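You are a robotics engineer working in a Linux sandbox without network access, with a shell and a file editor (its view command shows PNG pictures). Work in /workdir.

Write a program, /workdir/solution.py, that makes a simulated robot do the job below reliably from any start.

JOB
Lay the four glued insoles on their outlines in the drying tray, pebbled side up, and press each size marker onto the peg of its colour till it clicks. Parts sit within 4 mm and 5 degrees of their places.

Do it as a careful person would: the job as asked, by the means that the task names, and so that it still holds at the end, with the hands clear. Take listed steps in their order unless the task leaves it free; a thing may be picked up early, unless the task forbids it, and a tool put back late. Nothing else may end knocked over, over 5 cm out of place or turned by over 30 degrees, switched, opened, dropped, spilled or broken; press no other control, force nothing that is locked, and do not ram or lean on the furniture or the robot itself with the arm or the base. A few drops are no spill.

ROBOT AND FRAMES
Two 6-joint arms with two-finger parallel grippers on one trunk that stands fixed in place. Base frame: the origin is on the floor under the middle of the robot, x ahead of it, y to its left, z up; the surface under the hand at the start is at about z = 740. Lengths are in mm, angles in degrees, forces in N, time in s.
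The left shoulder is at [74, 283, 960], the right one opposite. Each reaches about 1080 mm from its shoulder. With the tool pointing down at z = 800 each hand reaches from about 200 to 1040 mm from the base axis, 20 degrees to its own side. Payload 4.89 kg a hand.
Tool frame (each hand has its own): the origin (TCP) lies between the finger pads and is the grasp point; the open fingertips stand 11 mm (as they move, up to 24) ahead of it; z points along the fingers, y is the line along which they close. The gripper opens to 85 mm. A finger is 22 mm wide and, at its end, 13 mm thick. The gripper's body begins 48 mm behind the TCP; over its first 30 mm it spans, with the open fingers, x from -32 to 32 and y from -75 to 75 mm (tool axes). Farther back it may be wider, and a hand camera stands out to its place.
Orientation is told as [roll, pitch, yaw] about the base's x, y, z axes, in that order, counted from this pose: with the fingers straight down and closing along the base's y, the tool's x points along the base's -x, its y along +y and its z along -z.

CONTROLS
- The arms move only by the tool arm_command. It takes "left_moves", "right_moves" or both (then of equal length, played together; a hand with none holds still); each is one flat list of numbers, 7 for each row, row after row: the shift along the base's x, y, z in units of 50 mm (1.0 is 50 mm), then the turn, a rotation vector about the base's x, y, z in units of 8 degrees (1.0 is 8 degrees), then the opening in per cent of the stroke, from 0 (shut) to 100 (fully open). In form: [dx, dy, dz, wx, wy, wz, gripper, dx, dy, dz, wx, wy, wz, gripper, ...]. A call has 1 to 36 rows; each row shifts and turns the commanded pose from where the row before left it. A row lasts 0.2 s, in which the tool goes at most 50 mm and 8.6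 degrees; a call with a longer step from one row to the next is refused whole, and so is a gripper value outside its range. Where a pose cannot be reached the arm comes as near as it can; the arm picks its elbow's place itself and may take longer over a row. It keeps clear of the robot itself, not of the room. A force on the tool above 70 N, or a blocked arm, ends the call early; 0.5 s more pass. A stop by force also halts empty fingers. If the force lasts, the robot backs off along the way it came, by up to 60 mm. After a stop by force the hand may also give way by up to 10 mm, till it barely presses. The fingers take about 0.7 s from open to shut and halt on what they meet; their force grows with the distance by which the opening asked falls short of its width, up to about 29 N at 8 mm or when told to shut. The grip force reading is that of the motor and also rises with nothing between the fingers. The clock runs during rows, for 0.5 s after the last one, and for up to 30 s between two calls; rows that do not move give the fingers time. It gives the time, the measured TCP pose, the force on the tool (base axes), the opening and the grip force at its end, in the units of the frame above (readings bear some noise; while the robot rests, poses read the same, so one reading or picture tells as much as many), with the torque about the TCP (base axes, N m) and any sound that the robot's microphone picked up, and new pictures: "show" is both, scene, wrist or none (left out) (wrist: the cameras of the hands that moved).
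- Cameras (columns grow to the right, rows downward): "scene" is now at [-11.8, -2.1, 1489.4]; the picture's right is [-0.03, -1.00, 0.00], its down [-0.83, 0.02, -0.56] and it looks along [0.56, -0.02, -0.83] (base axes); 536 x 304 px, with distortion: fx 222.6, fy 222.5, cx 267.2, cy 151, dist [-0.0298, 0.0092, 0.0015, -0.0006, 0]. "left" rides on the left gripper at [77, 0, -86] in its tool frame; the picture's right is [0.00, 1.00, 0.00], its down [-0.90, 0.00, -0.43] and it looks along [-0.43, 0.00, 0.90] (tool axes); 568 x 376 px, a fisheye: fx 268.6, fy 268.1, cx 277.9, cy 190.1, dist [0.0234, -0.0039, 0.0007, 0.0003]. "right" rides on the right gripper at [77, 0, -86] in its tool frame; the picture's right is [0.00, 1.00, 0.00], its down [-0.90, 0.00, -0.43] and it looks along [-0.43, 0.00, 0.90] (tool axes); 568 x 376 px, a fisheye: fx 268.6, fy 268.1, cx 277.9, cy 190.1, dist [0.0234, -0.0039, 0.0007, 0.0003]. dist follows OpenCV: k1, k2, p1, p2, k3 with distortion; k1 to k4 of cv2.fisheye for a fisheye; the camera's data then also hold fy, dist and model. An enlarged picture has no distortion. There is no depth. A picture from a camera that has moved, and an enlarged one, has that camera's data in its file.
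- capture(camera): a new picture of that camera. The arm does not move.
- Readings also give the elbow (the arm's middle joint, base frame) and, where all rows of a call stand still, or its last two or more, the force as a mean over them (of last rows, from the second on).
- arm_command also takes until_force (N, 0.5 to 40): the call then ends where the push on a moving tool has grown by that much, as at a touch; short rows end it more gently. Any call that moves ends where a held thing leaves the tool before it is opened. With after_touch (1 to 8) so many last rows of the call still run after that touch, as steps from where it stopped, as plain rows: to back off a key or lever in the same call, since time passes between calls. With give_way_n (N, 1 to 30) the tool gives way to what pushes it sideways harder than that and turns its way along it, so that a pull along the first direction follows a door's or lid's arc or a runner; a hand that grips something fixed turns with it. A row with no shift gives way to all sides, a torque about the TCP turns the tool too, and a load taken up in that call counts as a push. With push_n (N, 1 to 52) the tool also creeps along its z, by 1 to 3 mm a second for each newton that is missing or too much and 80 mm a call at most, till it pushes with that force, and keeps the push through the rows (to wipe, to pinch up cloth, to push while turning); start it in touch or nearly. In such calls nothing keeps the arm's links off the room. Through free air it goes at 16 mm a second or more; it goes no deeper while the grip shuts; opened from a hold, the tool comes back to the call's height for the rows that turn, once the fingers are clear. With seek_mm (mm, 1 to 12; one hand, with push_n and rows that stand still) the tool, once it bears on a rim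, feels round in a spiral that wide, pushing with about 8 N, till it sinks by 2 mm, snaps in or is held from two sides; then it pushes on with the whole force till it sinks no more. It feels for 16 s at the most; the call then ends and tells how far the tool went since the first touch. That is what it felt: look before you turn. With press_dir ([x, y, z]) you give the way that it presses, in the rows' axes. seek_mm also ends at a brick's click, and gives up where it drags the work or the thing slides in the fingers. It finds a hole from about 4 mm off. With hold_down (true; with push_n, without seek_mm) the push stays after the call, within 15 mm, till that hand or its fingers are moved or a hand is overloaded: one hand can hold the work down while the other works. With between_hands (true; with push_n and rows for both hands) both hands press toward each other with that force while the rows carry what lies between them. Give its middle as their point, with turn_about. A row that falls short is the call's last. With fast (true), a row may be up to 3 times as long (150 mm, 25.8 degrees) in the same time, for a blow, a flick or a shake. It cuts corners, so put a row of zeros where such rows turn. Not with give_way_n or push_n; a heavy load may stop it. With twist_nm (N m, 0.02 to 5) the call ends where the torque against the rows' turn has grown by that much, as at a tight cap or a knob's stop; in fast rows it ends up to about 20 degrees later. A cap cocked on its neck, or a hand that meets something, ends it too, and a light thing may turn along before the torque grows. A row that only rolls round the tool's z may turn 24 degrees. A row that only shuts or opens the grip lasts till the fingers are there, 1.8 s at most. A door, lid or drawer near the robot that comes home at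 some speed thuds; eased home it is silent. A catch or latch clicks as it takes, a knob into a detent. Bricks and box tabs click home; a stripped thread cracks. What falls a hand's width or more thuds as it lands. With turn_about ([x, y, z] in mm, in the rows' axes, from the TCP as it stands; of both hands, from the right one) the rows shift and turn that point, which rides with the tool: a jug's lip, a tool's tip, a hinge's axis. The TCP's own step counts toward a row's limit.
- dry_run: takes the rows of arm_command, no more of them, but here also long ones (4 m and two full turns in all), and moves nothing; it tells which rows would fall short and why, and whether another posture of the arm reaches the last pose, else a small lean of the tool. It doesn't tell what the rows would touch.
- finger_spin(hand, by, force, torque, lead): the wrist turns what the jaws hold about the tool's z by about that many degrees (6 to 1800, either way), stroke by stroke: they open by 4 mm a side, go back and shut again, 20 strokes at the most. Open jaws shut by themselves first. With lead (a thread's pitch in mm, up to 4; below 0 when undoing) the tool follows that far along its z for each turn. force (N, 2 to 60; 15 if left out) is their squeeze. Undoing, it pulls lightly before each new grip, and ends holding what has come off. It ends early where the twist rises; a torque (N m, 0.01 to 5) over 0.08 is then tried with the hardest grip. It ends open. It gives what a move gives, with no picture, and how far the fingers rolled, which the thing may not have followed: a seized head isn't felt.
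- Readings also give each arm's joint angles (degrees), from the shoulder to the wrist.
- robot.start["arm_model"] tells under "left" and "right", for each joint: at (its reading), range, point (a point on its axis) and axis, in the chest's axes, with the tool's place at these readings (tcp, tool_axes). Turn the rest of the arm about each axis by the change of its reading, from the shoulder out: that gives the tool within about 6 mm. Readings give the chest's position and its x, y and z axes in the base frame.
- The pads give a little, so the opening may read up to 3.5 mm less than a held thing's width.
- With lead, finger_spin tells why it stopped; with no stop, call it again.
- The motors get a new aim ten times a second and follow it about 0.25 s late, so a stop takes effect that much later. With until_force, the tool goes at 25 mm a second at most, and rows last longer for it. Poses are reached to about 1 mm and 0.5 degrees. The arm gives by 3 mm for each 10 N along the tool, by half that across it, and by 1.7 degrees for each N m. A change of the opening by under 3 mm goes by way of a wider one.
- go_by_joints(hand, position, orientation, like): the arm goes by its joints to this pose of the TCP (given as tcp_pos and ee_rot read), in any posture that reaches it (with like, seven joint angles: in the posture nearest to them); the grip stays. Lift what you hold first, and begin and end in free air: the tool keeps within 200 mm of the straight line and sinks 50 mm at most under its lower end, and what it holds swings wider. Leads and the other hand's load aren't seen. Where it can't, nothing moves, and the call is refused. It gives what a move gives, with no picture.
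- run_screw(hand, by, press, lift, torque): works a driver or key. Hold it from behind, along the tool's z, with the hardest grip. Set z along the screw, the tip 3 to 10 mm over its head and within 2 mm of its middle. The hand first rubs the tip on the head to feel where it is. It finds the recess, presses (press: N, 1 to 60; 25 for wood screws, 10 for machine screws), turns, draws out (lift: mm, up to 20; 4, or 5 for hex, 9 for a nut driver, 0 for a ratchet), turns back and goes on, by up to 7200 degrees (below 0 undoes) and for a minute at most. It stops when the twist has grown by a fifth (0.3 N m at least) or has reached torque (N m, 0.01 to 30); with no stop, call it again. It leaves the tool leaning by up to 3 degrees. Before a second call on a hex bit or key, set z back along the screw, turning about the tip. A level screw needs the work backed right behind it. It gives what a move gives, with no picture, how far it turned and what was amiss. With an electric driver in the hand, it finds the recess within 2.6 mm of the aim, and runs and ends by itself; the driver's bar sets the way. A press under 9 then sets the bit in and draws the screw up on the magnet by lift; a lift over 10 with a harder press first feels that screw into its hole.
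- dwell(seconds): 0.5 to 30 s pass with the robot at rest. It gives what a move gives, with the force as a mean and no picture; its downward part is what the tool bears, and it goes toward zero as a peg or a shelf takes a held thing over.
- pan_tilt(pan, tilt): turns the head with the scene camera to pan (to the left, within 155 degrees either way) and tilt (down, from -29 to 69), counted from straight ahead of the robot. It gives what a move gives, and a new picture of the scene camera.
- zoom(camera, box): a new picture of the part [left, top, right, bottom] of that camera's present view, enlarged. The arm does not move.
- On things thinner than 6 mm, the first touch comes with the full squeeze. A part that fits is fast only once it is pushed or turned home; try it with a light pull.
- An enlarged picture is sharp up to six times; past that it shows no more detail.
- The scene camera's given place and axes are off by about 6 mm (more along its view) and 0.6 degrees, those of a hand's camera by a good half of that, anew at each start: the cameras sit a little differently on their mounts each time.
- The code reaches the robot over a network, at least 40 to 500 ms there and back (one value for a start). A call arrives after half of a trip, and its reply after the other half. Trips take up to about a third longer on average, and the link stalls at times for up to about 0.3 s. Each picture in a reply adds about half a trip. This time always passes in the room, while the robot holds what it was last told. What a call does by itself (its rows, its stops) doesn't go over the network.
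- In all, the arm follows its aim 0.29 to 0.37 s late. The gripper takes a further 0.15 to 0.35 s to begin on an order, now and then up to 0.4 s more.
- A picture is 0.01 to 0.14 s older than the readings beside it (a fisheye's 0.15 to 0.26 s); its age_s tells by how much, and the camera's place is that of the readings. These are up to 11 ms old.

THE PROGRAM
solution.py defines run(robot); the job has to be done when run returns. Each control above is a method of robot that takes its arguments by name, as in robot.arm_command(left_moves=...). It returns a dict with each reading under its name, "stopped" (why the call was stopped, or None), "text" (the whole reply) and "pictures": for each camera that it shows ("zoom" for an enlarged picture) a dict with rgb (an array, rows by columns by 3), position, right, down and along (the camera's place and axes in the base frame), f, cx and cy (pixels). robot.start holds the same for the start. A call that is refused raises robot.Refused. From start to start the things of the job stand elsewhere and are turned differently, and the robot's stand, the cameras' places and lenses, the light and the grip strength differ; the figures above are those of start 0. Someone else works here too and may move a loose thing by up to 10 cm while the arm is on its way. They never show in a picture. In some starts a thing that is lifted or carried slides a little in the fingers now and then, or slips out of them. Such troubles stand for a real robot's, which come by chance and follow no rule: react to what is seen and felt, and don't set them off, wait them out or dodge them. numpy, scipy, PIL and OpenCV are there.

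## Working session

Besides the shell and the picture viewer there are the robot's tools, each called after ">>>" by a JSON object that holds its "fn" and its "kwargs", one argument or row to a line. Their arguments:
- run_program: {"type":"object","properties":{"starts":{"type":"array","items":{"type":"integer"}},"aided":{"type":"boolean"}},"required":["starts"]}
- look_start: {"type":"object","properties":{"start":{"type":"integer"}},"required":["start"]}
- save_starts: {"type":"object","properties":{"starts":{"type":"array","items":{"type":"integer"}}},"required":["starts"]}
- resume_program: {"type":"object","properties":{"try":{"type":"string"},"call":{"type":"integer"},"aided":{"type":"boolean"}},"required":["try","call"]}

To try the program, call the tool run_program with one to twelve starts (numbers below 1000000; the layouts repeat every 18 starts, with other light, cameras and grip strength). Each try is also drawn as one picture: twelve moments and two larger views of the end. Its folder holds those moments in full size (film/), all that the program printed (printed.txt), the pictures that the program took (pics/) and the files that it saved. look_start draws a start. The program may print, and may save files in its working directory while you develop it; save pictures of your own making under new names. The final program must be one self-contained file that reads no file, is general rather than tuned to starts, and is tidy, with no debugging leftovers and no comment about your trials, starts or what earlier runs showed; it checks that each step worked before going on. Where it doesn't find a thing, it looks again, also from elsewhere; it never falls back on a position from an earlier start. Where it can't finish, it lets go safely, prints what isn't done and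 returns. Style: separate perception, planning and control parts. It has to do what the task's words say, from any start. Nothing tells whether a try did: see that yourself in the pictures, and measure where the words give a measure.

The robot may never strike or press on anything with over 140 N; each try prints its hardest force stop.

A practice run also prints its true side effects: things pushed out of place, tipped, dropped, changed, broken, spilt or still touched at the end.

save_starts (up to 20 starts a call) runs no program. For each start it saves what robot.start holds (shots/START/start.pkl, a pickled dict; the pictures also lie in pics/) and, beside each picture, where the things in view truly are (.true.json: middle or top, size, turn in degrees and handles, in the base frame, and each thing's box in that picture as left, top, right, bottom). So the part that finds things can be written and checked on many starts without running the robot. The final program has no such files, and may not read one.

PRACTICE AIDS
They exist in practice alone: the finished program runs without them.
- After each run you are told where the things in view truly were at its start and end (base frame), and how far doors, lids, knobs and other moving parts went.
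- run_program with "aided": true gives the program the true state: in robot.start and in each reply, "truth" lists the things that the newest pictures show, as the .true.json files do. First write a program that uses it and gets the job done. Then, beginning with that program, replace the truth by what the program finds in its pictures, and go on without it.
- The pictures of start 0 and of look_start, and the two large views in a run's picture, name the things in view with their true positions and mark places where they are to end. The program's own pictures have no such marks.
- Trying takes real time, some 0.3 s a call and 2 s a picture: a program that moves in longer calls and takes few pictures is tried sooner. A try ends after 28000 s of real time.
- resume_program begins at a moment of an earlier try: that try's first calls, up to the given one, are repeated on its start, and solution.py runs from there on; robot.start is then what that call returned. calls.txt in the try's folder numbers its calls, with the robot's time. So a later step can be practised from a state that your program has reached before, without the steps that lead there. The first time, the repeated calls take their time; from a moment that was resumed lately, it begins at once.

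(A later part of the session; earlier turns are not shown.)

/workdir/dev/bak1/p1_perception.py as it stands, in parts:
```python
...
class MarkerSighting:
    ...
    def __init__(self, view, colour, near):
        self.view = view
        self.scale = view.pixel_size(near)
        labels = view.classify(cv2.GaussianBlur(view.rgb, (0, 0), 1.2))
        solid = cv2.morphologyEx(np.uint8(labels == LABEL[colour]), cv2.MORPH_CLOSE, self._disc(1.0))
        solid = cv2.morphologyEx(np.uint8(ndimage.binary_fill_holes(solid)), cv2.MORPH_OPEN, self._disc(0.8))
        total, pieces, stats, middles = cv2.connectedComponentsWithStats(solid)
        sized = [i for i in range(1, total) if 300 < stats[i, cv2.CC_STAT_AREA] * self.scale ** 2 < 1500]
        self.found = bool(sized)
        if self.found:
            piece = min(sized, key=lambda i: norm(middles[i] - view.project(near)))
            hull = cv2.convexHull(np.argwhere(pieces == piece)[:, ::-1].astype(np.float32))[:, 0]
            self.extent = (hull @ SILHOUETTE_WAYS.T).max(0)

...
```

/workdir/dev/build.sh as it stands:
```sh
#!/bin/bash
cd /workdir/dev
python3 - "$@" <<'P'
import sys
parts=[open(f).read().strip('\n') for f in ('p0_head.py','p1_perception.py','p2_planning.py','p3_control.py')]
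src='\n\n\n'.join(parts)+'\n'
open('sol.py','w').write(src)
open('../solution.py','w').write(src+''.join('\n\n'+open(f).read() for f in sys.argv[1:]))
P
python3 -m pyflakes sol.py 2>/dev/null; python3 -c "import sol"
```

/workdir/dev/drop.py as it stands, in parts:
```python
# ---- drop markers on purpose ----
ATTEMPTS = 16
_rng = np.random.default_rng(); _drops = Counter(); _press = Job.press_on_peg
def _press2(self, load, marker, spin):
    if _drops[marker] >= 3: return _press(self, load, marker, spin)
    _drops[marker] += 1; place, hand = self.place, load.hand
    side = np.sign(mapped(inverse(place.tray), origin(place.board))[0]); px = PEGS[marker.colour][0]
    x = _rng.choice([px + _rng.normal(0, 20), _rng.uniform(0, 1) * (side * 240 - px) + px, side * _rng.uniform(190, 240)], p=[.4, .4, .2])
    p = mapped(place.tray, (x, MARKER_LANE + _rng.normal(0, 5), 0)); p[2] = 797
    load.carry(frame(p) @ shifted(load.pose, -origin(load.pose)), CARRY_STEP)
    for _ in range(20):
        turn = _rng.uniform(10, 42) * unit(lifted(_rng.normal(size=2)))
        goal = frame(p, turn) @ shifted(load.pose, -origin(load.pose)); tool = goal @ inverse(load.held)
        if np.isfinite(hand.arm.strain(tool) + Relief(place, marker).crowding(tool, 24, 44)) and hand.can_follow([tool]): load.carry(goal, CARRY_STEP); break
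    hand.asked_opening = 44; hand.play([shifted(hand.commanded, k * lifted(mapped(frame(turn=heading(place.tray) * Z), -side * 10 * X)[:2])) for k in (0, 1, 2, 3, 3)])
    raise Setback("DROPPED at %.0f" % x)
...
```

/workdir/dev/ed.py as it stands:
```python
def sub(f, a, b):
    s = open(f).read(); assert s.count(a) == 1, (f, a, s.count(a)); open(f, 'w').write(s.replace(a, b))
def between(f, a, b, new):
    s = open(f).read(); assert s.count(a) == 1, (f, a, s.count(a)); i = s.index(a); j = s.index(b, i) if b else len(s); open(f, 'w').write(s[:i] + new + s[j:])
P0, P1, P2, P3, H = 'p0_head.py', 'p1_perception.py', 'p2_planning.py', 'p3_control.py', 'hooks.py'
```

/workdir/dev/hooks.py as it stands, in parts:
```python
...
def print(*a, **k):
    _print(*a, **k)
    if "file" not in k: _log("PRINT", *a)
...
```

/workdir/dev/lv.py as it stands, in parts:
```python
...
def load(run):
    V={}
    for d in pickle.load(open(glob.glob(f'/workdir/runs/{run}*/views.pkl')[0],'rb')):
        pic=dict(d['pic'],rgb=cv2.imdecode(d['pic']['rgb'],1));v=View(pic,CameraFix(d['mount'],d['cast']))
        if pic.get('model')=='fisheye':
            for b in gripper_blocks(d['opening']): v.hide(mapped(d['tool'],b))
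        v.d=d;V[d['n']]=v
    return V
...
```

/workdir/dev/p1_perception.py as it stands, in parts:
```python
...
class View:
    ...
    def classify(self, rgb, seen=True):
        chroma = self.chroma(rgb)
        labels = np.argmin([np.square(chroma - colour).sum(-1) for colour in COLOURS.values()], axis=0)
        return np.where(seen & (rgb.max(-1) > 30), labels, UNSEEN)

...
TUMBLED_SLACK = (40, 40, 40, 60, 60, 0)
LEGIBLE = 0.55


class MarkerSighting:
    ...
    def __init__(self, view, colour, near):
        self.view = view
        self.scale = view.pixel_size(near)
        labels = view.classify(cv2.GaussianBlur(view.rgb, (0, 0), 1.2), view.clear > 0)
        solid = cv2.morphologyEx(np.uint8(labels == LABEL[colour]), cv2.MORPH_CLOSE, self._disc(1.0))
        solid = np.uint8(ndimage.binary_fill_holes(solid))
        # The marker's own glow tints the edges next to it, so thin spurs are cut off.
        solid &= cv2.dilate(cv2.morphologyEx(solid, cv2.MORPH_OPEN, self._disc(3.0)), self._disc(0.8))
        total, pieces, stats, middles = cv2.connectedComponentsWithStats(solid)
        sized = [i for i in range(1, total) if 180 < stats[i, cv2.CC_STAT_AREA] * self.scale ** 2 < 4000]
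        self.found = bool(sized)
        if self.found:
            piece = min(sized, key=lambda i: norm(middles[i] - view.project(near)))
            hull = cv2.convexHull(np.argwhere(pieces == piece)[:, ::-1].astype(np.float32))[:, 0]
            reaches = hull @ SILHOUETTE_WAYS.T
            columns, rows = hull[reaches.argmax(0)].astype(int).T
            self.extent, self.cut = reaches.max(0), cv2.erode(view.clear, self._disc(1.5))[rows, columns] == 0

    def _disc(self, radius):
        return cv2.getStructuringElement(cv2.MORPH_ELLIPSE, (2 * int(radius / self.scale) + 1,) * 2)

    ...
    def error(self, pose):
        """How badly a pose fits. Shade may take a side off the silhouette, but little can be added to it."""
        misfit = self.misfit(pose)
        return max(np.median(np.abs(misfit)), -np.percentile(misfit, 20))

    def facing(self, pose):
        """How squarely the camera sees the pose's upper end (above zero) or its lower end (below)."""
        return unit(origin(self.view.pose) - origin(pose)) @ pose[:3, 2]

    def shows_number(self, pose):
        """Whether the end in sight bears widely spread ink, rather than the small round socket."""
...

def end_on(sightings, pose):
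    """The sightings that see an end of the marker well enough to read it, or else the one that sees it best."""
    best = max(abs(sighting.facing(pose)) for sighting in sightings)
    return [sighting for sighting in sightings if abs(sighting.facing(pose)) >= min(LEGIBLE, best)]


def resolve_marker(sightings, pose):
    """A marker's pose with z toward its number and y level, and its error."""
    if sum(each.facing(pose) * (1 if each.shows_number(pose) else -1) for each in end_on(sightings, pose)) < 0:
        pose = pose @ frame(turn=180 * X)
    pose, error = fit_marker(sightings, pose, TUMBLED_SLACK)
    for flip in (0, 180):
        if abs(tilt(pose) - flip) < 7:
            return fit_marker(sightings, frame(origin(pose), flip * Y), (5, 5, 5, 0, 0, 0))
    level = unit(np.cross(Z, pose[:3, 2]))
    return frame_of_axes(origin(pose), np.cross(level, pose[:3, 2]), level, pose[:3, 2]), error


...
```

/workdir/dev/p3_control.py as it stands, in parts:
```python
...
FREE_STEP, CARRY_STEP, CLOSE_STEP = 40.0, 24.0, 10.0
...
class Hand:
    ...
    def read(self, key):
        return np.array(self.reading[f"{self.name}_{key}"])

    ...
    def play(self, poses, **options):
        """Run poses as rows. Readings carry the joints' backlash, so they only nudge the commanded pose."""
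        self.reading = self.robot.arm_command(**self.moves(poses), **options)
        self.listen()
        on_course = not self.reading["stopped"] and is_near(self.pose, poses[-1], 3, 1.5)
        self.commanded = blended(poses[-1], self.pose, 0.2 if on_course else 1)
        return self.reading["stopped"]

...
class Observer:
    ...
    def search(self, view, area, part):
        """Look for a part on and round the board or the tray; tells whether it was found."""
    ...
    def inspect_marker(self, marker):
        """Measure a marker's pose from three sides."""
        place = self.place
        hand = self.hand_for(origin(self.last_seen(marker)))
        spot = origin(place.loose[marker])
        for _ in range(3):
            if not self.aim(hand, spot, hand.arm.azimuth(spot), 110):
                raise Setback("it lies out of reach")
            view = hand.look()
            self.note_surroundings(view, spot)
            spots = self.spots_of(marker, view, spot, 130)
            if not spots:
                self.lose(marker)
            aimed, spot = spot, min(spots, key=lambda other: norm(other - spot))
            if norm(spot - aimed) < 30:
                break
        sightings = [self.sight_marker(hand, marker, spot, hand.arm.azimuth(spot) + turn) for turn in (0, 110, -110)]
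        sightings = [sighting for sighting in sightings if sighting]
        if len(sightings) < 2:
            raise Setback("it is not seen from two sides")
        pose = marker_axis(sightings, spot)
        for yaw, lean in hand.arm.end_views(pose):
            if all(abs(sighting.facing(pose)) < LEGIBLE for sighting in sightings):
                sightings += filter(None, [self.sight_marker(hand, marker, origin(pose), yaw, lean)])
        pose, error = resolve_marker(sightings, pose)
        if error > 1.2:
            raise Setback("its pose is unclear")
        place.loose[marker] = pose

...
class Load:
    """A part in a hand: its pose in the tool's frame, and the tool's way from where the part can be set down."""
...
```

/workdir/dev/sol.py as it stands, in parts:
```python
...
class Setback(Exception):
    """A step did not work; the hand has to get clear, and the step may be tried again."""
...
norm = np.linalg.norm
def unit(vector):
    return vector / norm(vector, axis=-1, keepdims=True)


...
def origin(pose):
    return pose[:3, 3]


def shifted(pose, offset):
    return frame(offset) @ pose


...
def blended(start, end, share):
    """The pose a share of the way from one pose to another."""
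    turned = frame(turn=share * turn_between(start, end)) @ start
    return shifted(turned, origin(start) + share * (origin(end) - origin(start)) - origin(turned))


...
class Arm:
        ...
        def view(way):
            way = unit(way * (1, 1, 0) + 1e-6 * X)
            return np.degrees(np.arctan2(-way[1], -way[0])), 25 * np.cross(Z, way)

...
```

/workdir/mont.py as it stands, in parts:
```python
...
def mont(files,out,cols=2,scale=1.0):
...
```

View /workdir/pics/a.png

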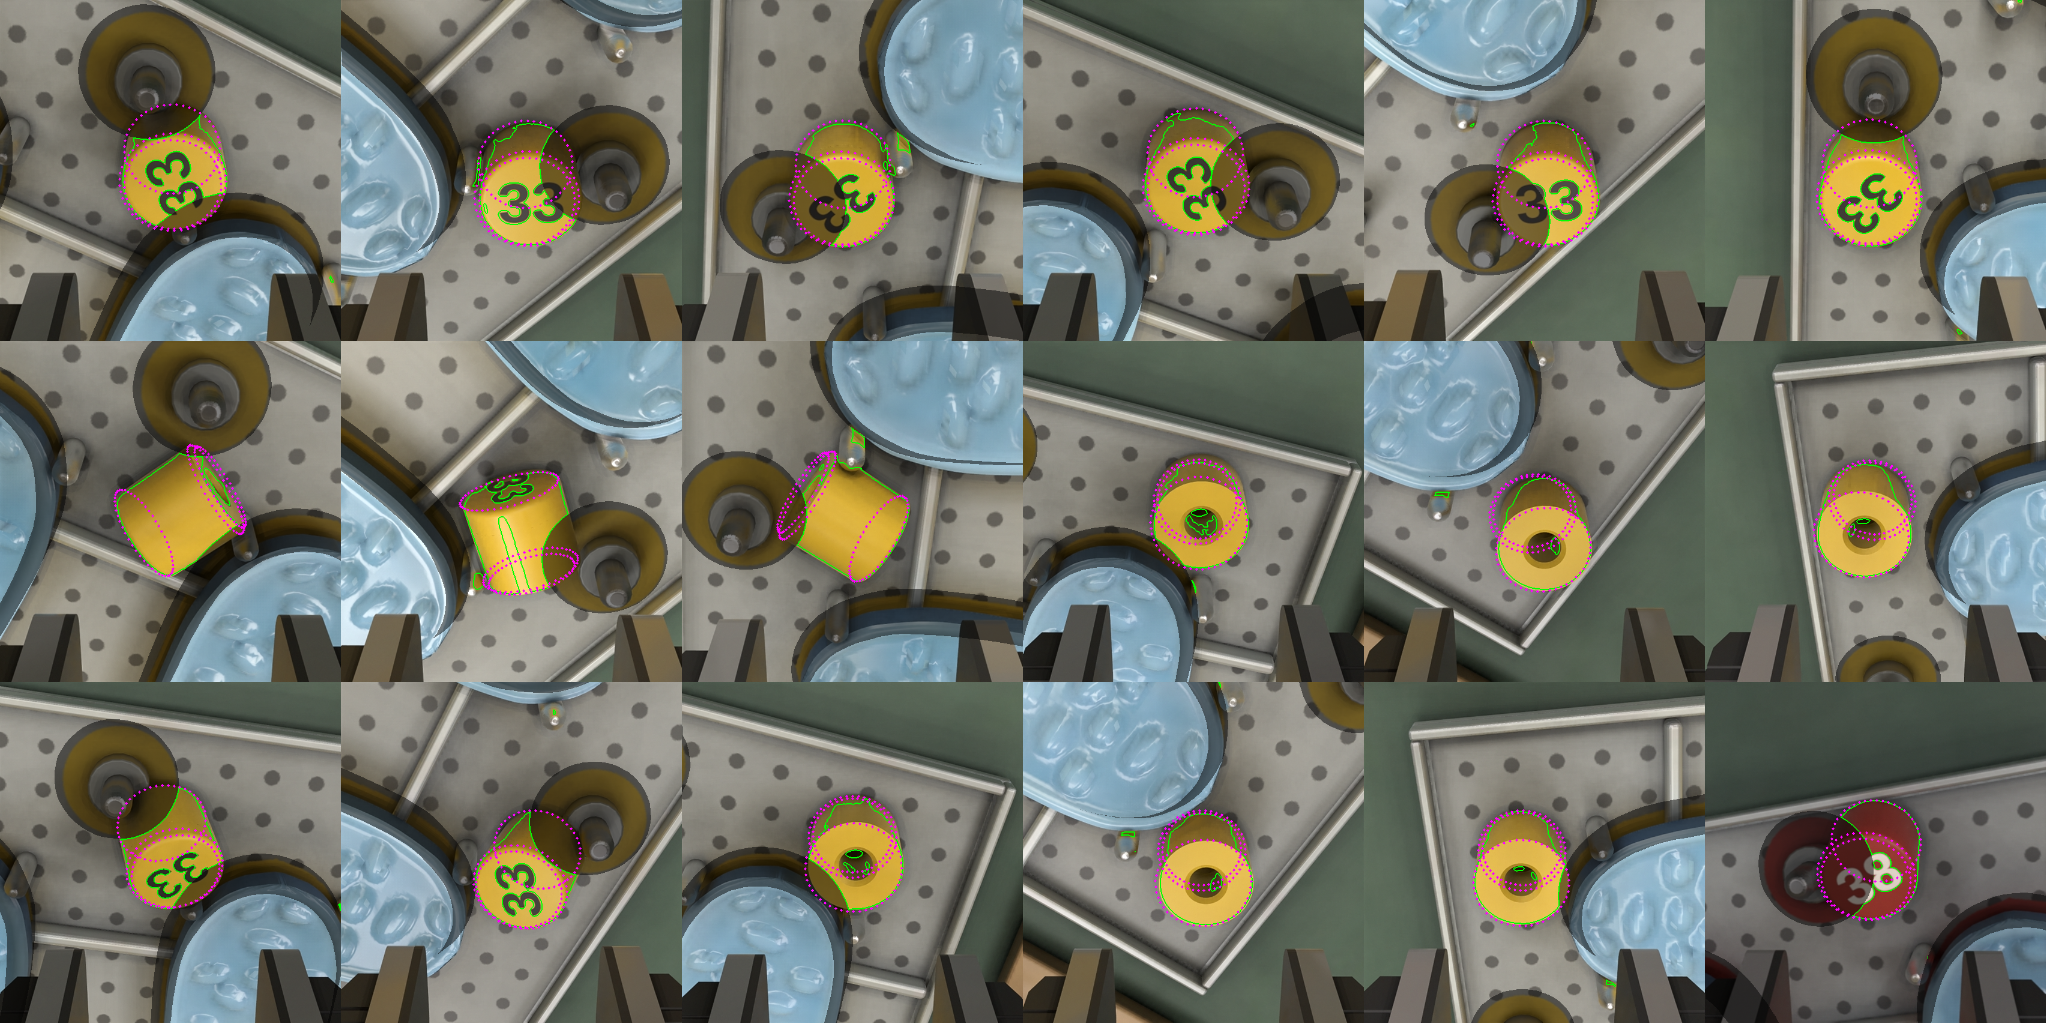

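```bash
cd /workdir/dev; grep -A40 "marker \[561, 564, 568" ../runs/023_start126/log.txt | grep "marker \[\|PLAN" | cut -c1-230
cat > e_now.py <<'E'
from ed import *
sub(P1,'''view.classify(cv2.GaussianBlur(view.rgb, (0, 0), 1.2), view.clear > 0)
        solid = cv2.morph''','''view.classify(cv2.GaussianBlur(view.rgb, (0, 0), 1.2))
        solid = cv2.morph''')
sub(P1,'''self._disc(3.0)), self._disc(0.8))
''','''self._disc(3.0)), self._disc(0.8)) & view.clear
''')
sub(P1,'''if 180 < stats''','''if 130 < stats''')
E
python3 e_now.py; ./build.sh
cat > t_num.py <<'E'
from lv import *
import re
rows=[]
for f in sorted(glob.glob('/workdir/runs/0[12]*/log.txt')):
    for line in open(f):
        m=re.search(r" marker \[([\d, ]+)\] .*\] [\d.]+ (\[\(.*\)\]) true",line)
        if m: rows+= [(f.split('/')[3],n,a,b) for n,(a,b) in zip(eval('['+m[1]+']'),eval(m[2]))]
for lo,hi in ((.2,.35),(.35,.45),(.45,.55),(.55,.65),(.65,.8),(.8,1.01)):
    print(lo,hi,[Counter(b for *_,a,b in rows if lo<=s*a<hi) for s in (1,-1)])
E
python3 t_num.py
```

```text
[568|1263]  marker [561, 564, 568] (439.6 -88.9 756.3 | 180.0 t180.0) [ 0.  0. -1.] 0.92 [(-0.92, 0), (-0.91, 0), (-0.92, 0)] true[438.0, -89.0, 758.0] y-119.0 t90 z[744.0, 772.0]
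[569|1263] PLAN yellow marker right (439.6 -88.9 780.3 | y60.0 l0.0,-0.0) -> (515.7 82.5 783.0 | y59.5 l0.0,-0.0) w24.0 o32.0 False
[599|1334]  marker [589, 592, 596, 599] (516.0 83.8 760.3 | -30.2 t89.4) [ 0.9 -0.5  0. ] 0.36 [(-0.14, 0), (0.43, 1), (-0.27, 0), (-0.74, 0)] true[516.0, 84.0, 760.0] y-120.0 t90 z[746.0, 774.0]
[600|1334] PLAN yellow marker right (524.9 78.6 778.6 | y-30.2 l14.8,25.4) -> (503.5 160.5 778.5 | y-0.0 l-0.0,-40.0) w24.0 o42.0 False
0.2 0.35 [Counter({1: 22, 0: 21}), Counter({0: 36, 1: 1})]
0.35 0.45 [Counter({1: 18, 0: 4}), Counter({0: 27})]
0.45 0.55 [Counter({1: 24}), Counter({0: 14})]
0.55 0.65 [Counter({1: 1}), Counter({0: 2})]
0.65 0.8 [Counter({1: 51}), Counter({0: 20})]
0.8 1.01 [Counter({1: 557, 0: 5}), Counter({0: 28})]
```

```bash
cd /workdir/dev; cat > e_now.py <<'E'
from ed import *
between(P1,'def end_on(sightings, pose):','def resolve_marker','')
sub(P1,'''    """A marker's pose with z toward its number and y level, and its error."""
    if sum(each.facing(pose) * (1 if each.shows_number(pose) else -1) for each in end_on(sightings, pose)) < 0:
''','''    """A marker's pose with z toward its number and y level, and its error. Square views of an end count most."""
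    if sum(each.facing(pose) ** 3 * (3 if each.shows_number(pose) else -1) for each in sightings) < 0:
''')
sub(P1,'LEGIBLE = 0.55\n','')
sub(P3,'< LEGIBLE for','< 0.55 for')
E
python3 e_now.py; ./build.sh; export OMP_NUM_THREADS=1 OPENBLAS_NUM_THREADS=1; (python3 t_insp.py 023_start{126,128,130} > d0.txt &  python3 t_insp.py 023_start{133,135,140} > d1.txt; wait); cat d0.txt d1.txt
python3 - <<'E'
import re,glob
for f in sorted(glob.glob('/workdir/runs/0[12]*/log.txt')):
    L=open(f).read().split('\n')
    for i,l in enumerate(L):
        if 'PRINT' in l and 'marker' in l and 'held thing left' in l:
            mv=next(x for x in L[i:] if ' move ' in x); nx=next((x for x in L[i:] if ' marker [' in x),'')
            t=re.search(r'true\[.*?\] y\S+ t\d+',nx)
            print(f.split('/')[3],re.search(r'row \d+',l)[0],re.search(r'\(.*?\)',mv)[0],t and t[0])
E
```

```text
023_start126 [467, 470, 474] yellow d [0.27 0.19 0.22] tilt 0/0 err 0.16 (was 0.87) [22, 11, 9]
023_start126 [515, 518, 522] yellow d [0.64 0.74 0.52] tilt 0/0 err 0.35 (was 0.83) [9, 10, 12]
023_start126 [561, 564, 568] yellow d [0.33 0.17 0.02] tilt 92/90 err 0.15 (was 0.92) [15, 8, 9]
023_start128 [453, 456, 460] yellow d [ 0.81 -0.27  0.35] tilt 173/180 err 0.44 (was 0.43) [7, 0, 0]
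023_start128 [558, 561, 565] yellow d [ 0.06 -1.43  1.18] tilt 27/18 err 0.11 (was 2.8) [22, 17, 15]
023_start128 [715, 718, 722] yellow d [ 0.25 -0.2   0.76] tilt 180/180 err 0.48 (was 0.83) [10, 0, 7]
023_start130 [182, 185, 189] red d [ 0.37  0.06 -0.15] tilt 15/15 err 0.11 (was 1.58) [11, 11, 5]
34 [0.6  0.91 1.86]
015_start4 row 9 (left hand) true[412.0, 29.0, 759.0] y122.0 t0
015_start8 row 24 (right hand) true[536.0, -2.0, 760.0] y85.0 t88
017_start4 row 8 (right hand) true[286.0, 207.0, 759.0] y108.0 t180
017_start63 row 16 (right hand) true[502.0, -39.0, 759.0] y-44.0 t0
020_start110 row 11 (right hand) true[471.0, -81.0, 760.0] y161.0 t88
023_start140 row 8 (right hand) true[531.0, -128.0, 759.0] y-22.0 t180
023_start140 row 10 (right hand) true[640.0, -277.0, 758.0] y175.0 t90
023_start140 row 19 (right hand) true[404.0, -62.0, 760.0] y-59.0 t88bash:  2120 Killed                     python3 t_insp.py 023_start{133,135,140} > d1.txt
```

```bash
cd /workdir/dev; python3 - <<'E'
import re,glob
for f in sorted(glob.glob('/workdir/runs/0[12]*/log.txt')):
    L=open(f).read().split('\n')
    for i,l in enumerate(L):
        if 'PRINT' in l and 'insole' in l and ('held thing left' in l or 'not held' in l):
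            name=re.search(r'PRINT (.*?):',l)[1]
            pl=next(x for x in L[i::-1] if 'PLAN' in x); a=re.findall(r'\(([-\d.]+) ([-\d.]+) ',pl)
            mv=next(x for x in L[i:] if ' move ' in x); b=re.search(r'\(([-\d.]+) ([-\d.]+) ',mv)
            nx=next((x for x in L[i:] if ' lying '+name in x),'')
            t=re.search(r'true\[.*?\] y\S+ t\d+',nx); r=re.search(r'row \d+',l)
            print(f.split('/')[3],name[:8],r and r[0],'y: %s -> %s, lost at %s'%(a[0][1],a[1][1],b[2]),t and t[0])
E
```

```text
Traceback (most recent call last):
  File "<stdin>", line 11, in <module>
TypeError: 'NoneType' object is not subscriptable
```

```bash
cd /workdir/dev; python3 - <<'E'
import re,glob
for f in sorted(glob.glob('/workdir/runs/0[12]*/log.txt')):
    L=open(f).read().split('\n')
    for i,l in enumerate(L):
        if 'PRINT' in l and 'insole' in l and ('held thing left' in l or 'not held' in l):
          try:
            name=re.search(r'PRINT (.*?):',l)[1]
            pl=next(x for x in L[i::-1] if 'PLAN' in x); a=re.findall(r'\(([-\d.]+) ([-\d.]+) ',pl)
            mv=next(x for x in L[i:] if '  move ' in x); b=re.search(r'\(([-\d.]+) ([-\d.]+) ',mv)
            nx=next((x for x in L[i:] if ' lying '+name in x),'')
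            t=re.search(r'true\[.*?\] y\S+ t\d+',nx); r=re.search(r'row \d+',l)
            print(f.split('/')[3],name[:8],r and r[0],'y: %s -> %s, lost at %s'%(a[0][1],a[1][1],b[2]),t and t[0])
          except Exception as e: print(f,e)
E
```

```text
014_start11 large ri row 15 y: 384.9 -> -355.4, lost at 205.6 true[534.0, 301.0, 764.0] y-88.0 t0
014_start3 small ri row 17 y: -73.8 -> -294.0, lost at -289.6 true[470.0, -235.0, 768.0] y-82.0 t7
014_start3 large le row 17 y: 35.9 -> -388.8, lost at -176.5 true[484.0, -94.0, 764.0] y-89.0 t0
014_start4 small le row 9 y: 239.3 -> -105.4, lost at 239.8 true[424.0, 236.0, 764.0] y-92.0 t0
014_start4 small le row 25 y: 240.1 -> -105.9, lost at -106.4 true[408.0, -102.0, 767.0] y-90.0 t16
015_start11 large ri row 17 y: 385.9 -> -354.1, lost at 161.2 true[526.0, 237.0, 764.0] y-85.0 t0
017_start4 large ri row 12 y: 335.4 -> -408.3, lost at 219.3 true[429.0, 301.0, 764.0] y-89.0 t0
017_start61 large le row 10 y: 135.5 -> -293.4, lost at 134.0 true[536.0, 132.0, 764.0] y-88.0 t0
017_start61 large ri row 18 y: 333.9 -> -404.3, lost at 87.4 true[531.0, 186.0, 764.0] y-87.0 t0
017_start63 small ri row 9 y: -73.7 -> -291.7, lost at -73.7 true[629.0, -71.0, 764.0] y-91.0 t0
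018_start74 small ri row 12 y: -73.4 -> -289.6, lost at -212.5 true[578.0, -142.0, 766.0] y-89.0 t11
018_start74 small ri row 13 y: -144.9 -> -290.3, lost at -285.8 true[592.0, -222.0, 767.0] y-82.0 t18
018_start80 small ri row 9 y: -39.2 -> -263.4, lost at -39.7 true[564.0, -36.0, 764.0] y-92.0 t0
018_start82 small ri row 9 y: -75.9 -> -300.1, lost at -75.4 true[564.0, -73.0, 764.0] y-89.0 t0
018_start82 small ri row 13 y: -76.8 -> -300.3, lost at -225.5 true[547.0, -141.0, 766.0] y-88.0 t15
018_start82 large ri row 19 y: 232.1 -> -505.7, lost at -38.6 true[544.0, 57.0, 764.0] y-87.0 t0
018_start86 small ri row 15 y: -123.3 -> -509.4, lost at -392.1 true[540.0, -365.0, 750.0] y159.0 t0
018_start86 small ri row 20 y: -338.0 -> -509.3, lost at -509.3 true[535.0, -495.0, 771.0] y103.0 t17
018_start86 small le row 10 y: 89.5 -> -607.3, lost at 90.2 true[527.0, 85.0, 764.0] y-91.0 t0
020_start111 small ri row 13 y: -73.7 -> -294.2, lost at -243.4 true[479.0, -160.0, 769.0] y-86.0 t7
020_start111 large ri row 9 y: 234.4 -> -499.4, lost at 235.3 true[476.0, 240.0, 764.0] y-88.0 t0
023_start140 small ri row 18 y: -124.0 -> -510.2, lost at -238.6 true[530.0, -216.0, 761.0] y-135.0 t3
```

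```bash
cd /workdir/dev; sed -i 's/^ATTEMPTS = 16/ATTEMPTS = 9/; s/_drops\[marker\] >= 3/_drops[marker] >= 2/; s/p=\[.4, .4, .2\]/p=[.75, .15, .1]/; s/for k in (0, 1, 2, 3, 3)/for k in (0, 0.3, 0.6, 1, 1)/' drop.py; cat > drop_ins.py <<'E'
# ---- drop insoles on purpose ----
_carry = Load.carry; _idrops = Counter()
def _carry2(self, goal, step):
    key = round(goal[0, 3] / 40), round(goal[1, 3] / 40)
    if self.grasp.width > 38 and step == CARRY_STEP and not _idrops[key]:
        _idrops[key] += 1; u = _rng.uniform(0.35, 0.95); start = self.pose; L = norm(origin(goal) - origin(start))
        _carry(self, blended(start, goal, u), step)
        hand = self.hand; hand.asked_opening = self.grasp.width + 14; way = unit(origin(goal) - origin(start))
        hand.play([shifted(hand.commanded, k * way) for k in (0, 3, 6, 10, 10)])
        raise Setback("DROPPED at %s" % origin(self.pose).round())
    return _carry(self, goal, step)
Load.carry = _carry2
E
./build.sh hooks.py drop.py drop_ins.py
```

```text
(no output)
```

>>> {"fn": "run_program", "kwargs": {
  "starts": [145,147,148,151,159],
  "aided": true
}}

```text
start 145: the program ran to its end; ended at 1672 s after 759 calls; force stops 0; side effects: none; picture: runs/024_start145/film.png
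truly, at the start (base frame, mm): drying tray middle [574.0, -305.0, 753.0], turned -90.0 degrees; small left insole middle [577.0, 184.0, 764.0], turned -92.0 degrees; small right insole middle [585.0, -20.0, 764.0], turned -91.0 degrees; large left insole middle [581.0, 82.0, 764.0], turned -88.0 degrees; large right insole middle [581.0, 290.0, 764.0], turned -89.0 degrees; size marker middle [408.0, -68.0, 755.0], turned -167.0 degrees; size marker middle [402.0, 146.0, 752.0], turned -91.0 degrees; insole board middle [565.0, 135.0, 750.0], turned -90.0 degrees; sample label middle [733.0, 505.0, 815.0], turned -90.0 degrees; drying tray leaflet middle [878.0, -59.0, 873.0], turned -101.0 degrees; label feeder middle [771.0, 505.0, 777.0], turned -90.0 degrees; orange-banded insole pair middle [632.0, 520.0, 749.0], turned -178.0 degrees; green-banded insole pair middle [538.0, 520.0, 749.0], turned 178.0 degrees
truly, at the end (base frame, mm): drying tray middle [574.0, -305.0, 753.0], turned -90.0 degrees; small left insole middle [571.0, -157.0, 757.0], turned -90.0 degrees; small right insole middle [571.0, -245.0, 757.0], turned -90.0 degrees; large left insole middle [587.0, -350.0, 757.0], turned -90.0 degrees; large right insole middle [587.0, -451.0, 757.0], turned -90.0 degrees; size marker middle [449.0, -201.0, 763.0], turned -107.0 degrees; size marker middle [449.0, -401.0, 763.0], turned -108.0 degrees; yellow-banded insole pair middle [444.0, 520.0, 749.0], turned -177.0 degrees; yellow duster middle [551.0, -674.0, 754.0]; sample box right inner wall middle [539.0, 703.0, 741.0], turned to 0.0 degrees (shut 90.0, open 0.0); green-banded insole pair middle [538.0, 520.0, 749.0], turned 178.0 degrees; sample box right wall top middle [539.0, 742.0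, 741.0], turned to 0.0 degrees (shut 90.0, open 0.0); sample box right front ear middle [448.0, 797.0, 741.0], turned to -0.0 degrees (shut 90.0, open 0.0); sample box right outer wall middle [539.0, 782.0, 741.0], turned to -0.0 degrees (shut 90.0, open 0.0); orange-banded insole pair middle [632.0, 520.0, 749.0], turned -178.0 degrees; sample label middle [733.0, 505.0, 815.0], turned -90.0 degrees
truly, parts that move: sample box right inner wall turns from 90 (shut) to 0 (open) degrees: 0 at the start, 0 to 0 on the way, 0 at the end; sample box right wall top turns from 90 (shut) to 0 (open) degrees: 0 at the start, 0 to 0 on the way, 0 at the end; sample box right front ear turns from 90 (shut) to 0 (open) degrees: -0 at the start, -0 to -0 on the way, -0 at the end; sample box right outer wall turns from 90 (shut) to 0 (open) degrees: -0 at the start, -0 to -0 on the way, -0 at the end; sample box right back ear turns from 90 (shut) to 0 (open) degrees: 0 at the start, 0 to 0 on the way, 0 at the end
small right insole: DROPPED at [ 574. -183.  799.]
small left insole: DROPPED at [571. -79. 800.]
large left insole: DROPPED at [ 586. -264.  800.]
large right insole: DROPPED at [ 587. -236.  799.]
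red marker: DROPPED at -148
red marker: DROPPED at 138
yellow marker: DROPPED at -150
yellow marker: DROPPED at -112
All insoles and markers are in their places.
calls 759 real 2060 sim 1671.8 {'arm_command': [404, 1211.4], 'pan_tilt': [9, 19.2], 'zoom': [85, 194.3], 'dry_run': [155, 158.4], 'capture': [106, 230.6]} cpu 199

start 147: the program ran to its end; ended at 412 s after 208 calls; force stops 0; side effects: none; picture: runs/024_start147/film.png
truly, at the start (base frame, mm): drying tray middle [469.0, -348.0, 753.0], turned -90.0 degrees; small left insole middle [477.0, 134.0, 764.0], turned -92.0 degrees; small right insole middle [485.0, -70.0, 764.0], turned -91.0 degrees; large left insole middle [481.0, 32.0, 764.0], turned -88.0 degrees; large right insole middle [481.0, 240.0, 764.0], turned -89.0 degrees; size marker middle [308.0, -28.0, 755.0], turned 138.0 degrees; size marker middle [328.0, 244.0, 759.0], turned -117.0 degrees; sample label middle [633.0, 455.0, 815.0], turned -90.0 degrees; drying tray leaflet middle [768.0, -89.0, 873.0], turned -90.0 degrees; label feeder middle [671.0, 455.0, 777.0], turned -90.0 degrees; orange-banded insole pair middle [532.0, 470.0, 749.0], turned -178.0 degrees; insole board middle [465.0, 85.0, 750.0], turned -90.0 degrees; green-banded insole pair middle [438.0, 470.0, 749.0], turned 178.0 degrees
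truly, at the end (base frame, mm): drying tray middle [469.0, -348.0, 753.0], turned -90.0 degrees; small left insole middle [466.0, -150.0, 766.0], turned -91.0 degrees; small right insole middle [466.0, -289.0, 757.0], turned -91.0 degrees; large left insole middle [481.0, 32.0, 764.0], turned -88.0 degrees; large right insole middle [481.0, 240.0, 764.0], turned -89.0 degrees; size marker middle [308.0, -28.0, 755.0], turned 138.0 degrees; size marker middle [328.0, 244.0, 759.0], turned -117.0 degrees; sample box right inner wall middle [439.0, 653.0, 741.0], turned to 0.0 degrees (shut 90.0, open 0.0); yellow duster middle [451.0, -724.0, 754.0]; sample box right wall top middle [439.0, 692.0, 741.0], turned to 0.0 degrees (shut 90.0, open 0.0); sample box right outer wall middle [439.0, 732.0, 741.0], turned to -0.0 degrees (shut 90.0, open 0.0); sample box right front ear middle [348.0, 747.0, 741.0], turned to -0.0 degrees (shut 90.0, open 0.0); green-banded insole pair middle [438.0, 470.0, 749.0], turned 178.0 degrees; sample box right back ear middle [531.0, 747.0, 741.0], turned to 0.0 degrees (shut 90.0, open 0.0); yellow-banded insole pair middle [344.0, 470.0, 749.0], turned -177.0 degrees; sample label middle [633.0, 455.0, 815.0], turned -90.0 degrees
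truly, parts that move: sample box right inner wall turns from 90 (shut) to 0 (open) degrees: 0 at the start, 0 to 0 on the way, 0 at the end; sample box right wall top turns from 90 (shut) to 0 (open) degrees: 0 at the start, 0 to 0 on the way, 0 at the end; sample box right outer wall turns from 90 (shut) to 0 (open) degrees: -0 at the start, -0 to -0 on the way, -0 at the end; sample box right front ear turns from 90 (shut) to 0 (open) degrees: -0 at the start, -0 to -0 on the way, -0 at the end; sample box right back ear turns from 90 (shut) to 0 (open) degrees: 0 at the start, 0 to 0 on the way, 0 at the end
small right insole: DROPPED at [ 472. -218.  800.]
small left insole: DROPPED at [ 467. -162.  800.]
small left insole: no grasp is free and in reach
small left insole: no grasp is free and in reach
small left insole: no grasp is free and in reach
small left insole: no grasp is free and in reach
small left insole: no grasp is free and in reach
small left insole: no grasp is free and in reach
small left insole: no grasp is free and in reach
small left insole: no grasp is free and in reach
Stopped: small left insole did not work.
Not done: small left insole, large left insole, large right insole, yellow marker, red marker
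calls 208 real 588 sim 411.6 {'arm_command': [86, 221.1], 'pan_tilt': [10, 20.8], 'zoom': [20, 54.7], 'dry_run': [45, 48.0], 'capture': [47, 99.7]} cpu 117

start 148: the program ran to its end; ended at 1409 s after 709 calls; force stops 0; side effects: none; picture: runs/024_start148/film.png
truly, at the start (base frame, mm): drying tray middle [412.0, -258.0, 753.0], turned -90.0 degrees; small left insole middle [427.0, 234.0, 764.0], turned -92.0 degrees; small right insole middle [435.0, 30.0, 764.0], turned -91.0 degrees; large left insole middle [431.0, 132.0, 764.0], turned -88.0 degrees; large right insole middle [431.0, 340.0, 764.0], turned -89.0 degrees; size marker middle [237.0, 139.0, 751.0], turned -90.0 degrees; size marker middle [272.0, 35.0, 759.0], turned 127.0 degrees; drying tray leaflet middle [755.0, -79.0, 873.0], turned -94.0 degrees; sample label middle [583.0, 555.0, 815.0], turned -90.0 degrees; insole board middle [415.0, 185.0, 750.0], turned -90.0 degrees; label feeder middle [621.0, 555.0, 777.0], turned -90.0 degrees; green buffing cloth middle [565.0, -632.0, 762.0]; orange-banded insole pair middle [482.0, 570.0, 749.0], turned -178.0 degrees
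truly, at the end (base frame, mm): drying tray middle [411.0, -258.0, 753.0], turned -90.0 degrees; small left insole middle [410.0, -110.0, 757.0], turned -90.0 degrees; small right insole middle [409.0, -200.0, 757.0], turned -90.0 degrees; large left insole middle [426.0, -303.0, 757.0], turned -90.0 degrees; large right insole middle [424.0, -405.0, 757.0], turned -90.0 degrees; size marker middle [287.0, -154.0, 763.0], turned -90.0 degrees; size marker middle [286.0, -353.0, 763.0], turned 140.0 degrees; sample label middle [583.0, 555.0, 815.0], turned -90.0 degrees; yellow duster middle [401.0, -624.0, 754.0]; green-banded insole pair middle [388.0, 570.0, 749.0], turned 178.0 degrees; orange-banded insole pair middle [482.0, 570.0, 749.0], turned -178.0 degrees; green buffing cloth middle [565.0, -632.0, 762.0]; sample box right inner wall middle [389.0, 753.0, 741.0], turned to 0.0 degrees (shut 90.0, open 0.0); yellow-banded insole pair middle [294.0, 570.0, 749.0], turned -177.0 degrees; label feeder middle [621.0, 555.0, 777.0], turned -90.0 degrees; sample box right wall top middle [389.0, 792.0, 741.0], turned to 0.0 degrees (shut 90.0, open 0.0)
truly, parts that move: sample box right inner wall turns from 90 (shut) to 0 (open) degrees: 0 at the start, 0 to 0 on the way, 0 at the end; sample box right wall top turns from 90 (shut) to 0 (open) degrees: 0 at the start, 0 to 0 on the way, 0 at the end; sample box right outer wall turns from 90 (shut) to 0 (open) degrees: -0 at the start, -0 to -0 on the way, -0 at the end; sample box right back ear turns from 90 (shut) to 0 (open) degrees: 0 at the start, 0 to 0 on the way, 0 at the end
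small right insole: DROPPED at [ 417. -132.  799.]
small left insole: DROPPED at [418.  58. 800.]
small left insole: no grasp is free and in reach
small left insole: no grasp is free and in reach
small left insole: no grasp is free and in reach
small left insole: no grasp is free and in reach
small left insole: no grasp is free and in reach
small left insole: no grasp is free and in reach
small left insole: no grasp is free and in reach
large left insole: DROPPED at [ 426. -122.  799.]
large right insole: DROPPED at [428.   8. 801.]
red marker: DROPPED at 106
red marker: DROPPED at 133
yellow marker: DROPPED at -185
yellow marker: DROPPED at -105
All insoles and markers are in their places.
calls 709 real 1913 sim 1409.2 {'arm_command': [349, 1032.8], 'pan_tilt': [16, 37.3], 'zoom': [80, 188.4], 'dry_run': [147, 131.3], 'capture': [117, 250.6]} cpu 232

start 151: the program ran to its end; ended at 1436 s after 697 calls; force stops 0; side effects: none; picture: runs/024_start151/film.png
truly, at the start (base frame, mm): drying tray middle [500.0, -253.0, 753.0], turned -88.0 degrees; small left insole middle [531.0, 234.0, 764.0], turned -91.0 degrees; small right insole middle [543.0, 30.0, 764.0], turned -90.0 degrees; large left insole middle [537.0, 132.0, 764.0], turned -87.0 degrees; large right insole middle [533.0, 340.0, 764.0], turned -88.0 degrees; size marker middle [344.0, 79.0, 751.0], turned -93.0 degrees; size marker middle [409.0, 19.0, 759.0], turned -166.0 degrees; insole board middle [520.0, 185.0, 750.0], turned -89.0 degrees; drying tray leaflet middle [858.0, -74.0, 873.0], turned -84.0 degrees; sample label middle [683.0, 555.0, 815.0], turned -90.0 degrees; orange-banded insole pair middle [582.0, 569.0, 749.0], turned -178.0 degrees;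 label feeder middle [721.0, 554.0, 777.0], turned -90.0 degrees; green-banded insole pair middle [488.0, 570.0, 749.0], turned 178.0 degrees
truly, at the end (base frame, mm): drying tray middle [500.0, -253.0, 753.0], turned -88.0 degrees; small left insole middle [492.0, -104.0, 757.0], turned -88.0 degrees; small right insole middle [495.0, -193.0, 757.0], turned -88.0 degrees; large left insole middle [514.0, -298.0, 757.0], turned -88.0 degrees; large right insole middle [518.0, -399.0, 757.0], turned -88.0 degrees; size marker middle [371.0, -154.0, 763.0], turned -106.0 degrees; size marker middle [379.0, -353.0, 763.0], turned -160.0 degrees; yellow duster middle [500.0, -624.0, 754.0]; yellow-banded insole pair middle [394.0, 569.0, 749.0], turned -177.0 degrees; green-banded insole pair middle [488.0, 570.0, 749.0], turned 178.0 degrees; sample box right inner wall middle [490.0, 753.0, 741.0], turned to 0.0 degrees (shut 90.0, open 0.0); orange-banded insole pair middle [582.0, 569.0, 749.0], turned -178.0 degrees; sample box right wall top middle [490.0, 792.0, 741.0], turned to 0.0 degrees (shut 90.0, open 0.0); sample label middle [683.0, 555.0, 815.0], turned -90.0 degrees; green buffing cloth middle [665.0, -632.0, 762.0]; sample box right outer wall middle [490.0, 832.0, 741.0], turned to -0.0 degrees (shut 90.0, open 0.0)
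truly, parts that move: sample box right inner wall turns from 90 (shut) to 0 (open) degrees: 0 at the start, 0 to 0 on the way, 0 at the end; sample box right wall top turns from 90 (shut) to 0 (open) degrees: 0 at the start, 0 to 0 on the way, 0 at the end; sample box right outer wall turns from 90 (shut) to 0 (open) degrees: -0 at the start, -0 to -0 on the way, -0 at the end; sample box right front ear turns from 90 (shut) to 0 (open) degrees: -0 at the start, -0 to -0 on the way, -0 at the end; sample box right back ear turns from 90 (shut) to 0 (open) degrees: 0 at the start, 0 to 0 on the way, 0 at the end
small right insole: DROPPED at [ 515. -101.  800.]
small left insole: a move was cut short: stopped in row 9 (right hand): the held thing left the tool; the commanded pose is now the measured one
small left insole: DROPPED at [500. -43. 799.]
large left insole: a move was cut short: stopped in row 10 (right hand): the held thing left the tool; the commanded pose is now the measured one
large left insole: DROPPED at [ 516. -281.  800.]
large left insole: a move was cut short: stopped in row 8 (right hand): the held thing left the tool; the commanded pose is now the measured one
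large right insole: a move was cut short: stopped in row 9 (right hand): the held thing left the tool; the commanded pose is now the measured one
large right insole: DROPPED at [ 521. -105.  799.]
red marker: DROPPED at 57
red marker: DROPPED at 112
yellow marker: DROPPED at -85
yellow marker: DROPPED at -124
check of the large right insole: its pose is unclear
All insoles and markers are in their places.
calls 697 real 1877 sim 1435.8 {'arm_command': [368, 1068.6], 'pan_tilt': [14, 30.3], 'zoom': [71, 161.6], 'dry_run': [135, 126.3], 'capture': [109, 225.7]} cpu 217

start 159: the program ran to its end; ended at 729 s after 324 calls; force stops 0; side effects: none; picture: runs/024_start159/film.png
truly, at the start (base frame, mm): drying tray middle [574.0, -348.0, 753.0], turned 90.0 degrees; small left insole middle [591.0, 149.0, 764.0], turned -91.0 degrees; small right insole middle [602.0, -55.0, 764.0], turned -90.0 degrees; large left insole middle [596.0, 47.0, 764.0], turned -88.0 degrees; large right insole middle [594.0, 255.0, 764.0], turned -88.0 degrees; size marker middle [455.0, -79.0, 759.0], turned -146.0 degrees; size marker middle [409.0, 251.0, 751.0], turned 27.0 degrees; insole board middle [580.0, 100.0, 750.0], turned -89.0 degrees; yellow duster middle [550.0, -674.0, 754.0]; green buffing cloth middle [715.0, -682.0, 762.0]; sample label middle [733.0, 505.0, 815.0], turned -90.0 degrees; orange-banded insole pair middle [632.0, 519.0, 749.0], turned -178.0 degrees; green-banded insole pair middle [538.0, 520.0, 749.0], turned 178.0 degrees; label feeder middle [771.0, 504.0, 777.0], turned -90.0 degrees; yellow-banded insole pair middle [444.0, 519.0, 749.0], turned -177.0 degrees; drying tray leaflet middle [911.0, -115.0, 873.0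], turned -94.0 degrees
truly, at the end (base frame, mm): drying tray middle [574.0, -348.0, 753.0], turned 90.0 degrees; small left insole middle [578.0, -497.0, 757.0], turned 90.0 degrees; small right insole middle [577.0, -407.0, 757.0], turned 90.0 degrees; large left insole middle [561.0, -302.0, 757.0], turned 90.0 degrees; large right insole middle [572.0, -27.0, 759.0], turned 21.0 degrees; size marker middle [455.0, -79.0, 759.0], turned -146.0 degrees; size marker middle [409.0, 251.0, 751.0], turned 27.0 degrees; yellow-banded insole pair middle [444.0, 519.0, 749.0], turned -177.0 degrees; yellow duster middle [550.0, -674.0, 754.0]; sample box right inner wall middle [540.0, 703.0, 741.0], turned to 0.0 degrees (shut 90.0, open 0.0); green-banded insole pair middle [538.0, 520.0, 749.0], turned 178.0 degrees; sample box right wall top middle [540.0, 742.0, 741.0], turned to 0.0 degrees (shut 90.0, open 0.0); sample box right front ear middle [448.0, 797.0, 741.0], turned to -0.0 degrees (shut 90.0, open 0.0); sample box right outer wall middle [540.0, 782.0, 741.0], turned to -0.0 degrees (shut 90.0, open 0.0); orange-banded insole pair middle [632.0, 519.0, 749.0], turned -178.0 degrees; sample label middle [733.0, 505.0, 815.0], turned -90.0 degrees
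truly, parts that move: sample box right inner wall turns from 90 (shut) to 0 (open) degrees: 0 at the start, 0 to 0 on the way, 0 at the end; sample box right wall top turns from 90 (shut) to 0 (open) degrees: 0 at the start, 0 to 0 on the way, 0 at the end; sample box right front ear turns from 90 (shut) to 0 (open) degrees: -0 at the start, -0 to -0 on the way, -0 at the end; sample box right outer wall turns from 90 (shut) to 0 (open) degrees: -0 at the start, -0 to -0 on the way, -0 at the end; sample box right back ear turns from 90 (shut) to 0 (open) degrees: 0 at the start, 0 to 0 on the way, 0 at the end
small right insole: DROPPED at [ 583. -321.  800.]
small left insole: DROPPED at [ 580. -382.  801.]
large left insole: DROPPED at [ 566. -265.  800.]
large right insole: DROPPED at [574. -33. 799.]
large right insole: no grasp is free and in reach
large right insole: no grasp is free and in reach
large right insole: no grasp is free and in reach
large right insole: no grasp is free and in reach
large right insole: no grasp is free and in reach
large right insole: no grasp is free and in reach
large right insole: no grasp is free and in reach
large right insole: no grasp is free and in reach
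Stopped: large right insole did not work.
Not done: large right insole, yellow marker, red marker
calls 324 real 968 sim 728.5 {'arm_command': [156, 518.9], 'pan_tilt': [12, 25.9], 'zoom': [16, 49.2], 'dry_run': [67, 69.9], 'capture': [73, 151.7]} cpu 122
```

```bash
cd /workdir/dev; ./build.sh; for s in 147 148 159; do echo == $s; grep -B14 "no grasp" ../runs/024_start$s/log.txt | grep " lying \|  fit \[.*, " | head -5 | cut -c1-200; done; grep -A30 "no grasp" ../runs/024_start148/log.txt | grep PLAN | head -1; grep -B12 "check of the large right" ../runs/024_start151/log.txt | cut -c1-200
cat > t_v.py <<'E'
from lv import *
import re
ims=[]
for s in (147,148,159):
    L=open(f'/workdir/runs/024_start{s}/log.txt').read().split('\n'); i=next(i for i,l in enumerate(L) if 'no grasp' in l)
    ns=next(eval(m[1]) for l in L[i::-1] if (m:=re.search(r'fit (\[\d+, \d+\])',l)))
    D={d['n']:d for d in pickle.load(open(f'/workdir/runs/024_start{s}/views.pkl','rb'))}
    ims+=[np.ascontiguousarray(cv2.imdecode(D[n]['pic']['rgb'],1)[...,::-1]) for n in ns]
mont(ims,'/workdir/pics/a.png',2)
E
python3 t_v.py
```

```text
== 147
[110|212]    fit [110] (15, 15, 6, 3, 5, 8) (461.7 225.1 772.9 | -87.4 t17.5) 0.5
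[110|212]    fit [110] (15, 15, 6, 3, 5, 8) (463.2 42.3 761.5 | 102.6 t14.8) 0.36
[110|212]    fit [110] (15, 15, 6, 3, 5, 8) (466.1 -142.7 771.3 | -93.6 t18.4) 0.92
[113|216]    fit [113] (15, 15, 6, 3, 5, 8) (465.6 -152.9 766.1 | -89.4 t29.2) 0.99
[116|220]    fit [116] (15, 15, 6, 3, 5, 8) (465.9 -150.3 764.4 | -91.0 t28.2) 0.94
== 148
[99|198]    fit [99] (15, 15, 6, 3, 5, 8) (414.5 324.7 773.4 | -87.0 t14.2) 0.42
[102|202]    fit [102] (15, 15, 6, 3, 5, 8) (417.7 66.8 767.6 | -91.9 t10.1) 0.99
[105|206]    fit [105] (15, 15, 6, 3, 5, 8) (417.7 69.7 765.9 | -92.4 t5.8) 1.0
[105|206]    fit [102, 105] (15, 15, 6, 3, 5, 8) (417.3 68.5 763.5 | -92.0 t5.4) 0.74
[105|206]  lying small left insole (417.3 68.5 763.5 | -92.0 t5.4) 0.74 true[418.0, 68.0, 769.0] y-92.0 t8 z[758.0, 779.0]
== 159
[236|512]    fit [236] (15, 15, 6, 3, 5, 8) (573.0 -27.5 759.0 | 20.6 t5.0) 0.95
[239|515]    fit [239] (15, 15, 6, 3, 5, 8) (571.5 -28.4 757.8 | 20.2 t7.4) 1.0
[239|515]    fit [236, 239] (15, 15, 6, 3, 5, 8) (572.3 -28.3 756.3 | 20.4 t6.8) 0.92
[239|515]  lying large right insole (572.3 -28.3 756.3 | 20.4 t6.8) 0.92 true[572.0, -27.0, 759.0] y21.0 t7 z[745.0, 773.0]
[248|541]    fit [248] (15, 15, 6, 3, 5, 8) (573.3 -27.2 759.1 | 20.6 t4.8) 0.96
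[671|1390]   move right (500.9 -334.9 869.7 | y1.9 l0.0,-0.0) err [-0.4  0.4  0.7] [ 0.  -0.   0.2]
[672|1390]    fit [672] (15, 15, 6, 3, 5, 8) (520.7 -399.2 753.2 | -87.8 t5.2) 0.72
[672|1390]    fit [672] (15, 15, 6, 3, 5, 8) (520.8 -399.1 753.4 | -87.8 t5.0) 0.74
[672|1390]    fit [672] (15, 15, 6, 3, 5, 8) (518.5 -398.7 755.1 | -87.7 t1.0) 0.78
[672|1390]    fit [672] (15, 15, 6, 3, 5, 8) (510.2 -295.1 775.8 | -84.7 t17.6) 0.55
[672|1390]    fit [672] (15, 15, 6, 3, 5, 8) (511.4 -296.2 772.0 | -89.5 t14.8) 0.44
[672|1390]  find large right insole ('(518.5 -398.7 755.1 | -87.7 t1.0)', np.float64(0.78))
[674|1394]   move right (503.5 -399.3 870.1 | y2.3 l0.0,-0.0) err [-0.7  0.8 -1.3] [ 0.   0.  -0.2]
[675|1394]    fit [675] (15, 15, 6, 3, 5, 8) (518.6 -399.0 756.0 | -87.9 t0.8) 0.98
[675|1394]    fit [672, 675] (15, 15, 6, 3, 5, 8) (518.3 -398.8 755.0 | -87.8 t0.8) 0.79
[675|1394]    fit [672, 675] (5, 5, 0, 0, 0, 4) (518.5 -399.2 753.0 | -87.9 t0.0) 0.68
[675|1394]  lying large right insole (518.5 -399.2 753.0 | -87.9 t0.0) 0.68 true[518.0, -399.0, 757.0] y-88.0 t0 z[753.0, 762.0]
[675|1394] PRINT check of the large right insole: its pose is unclear
```

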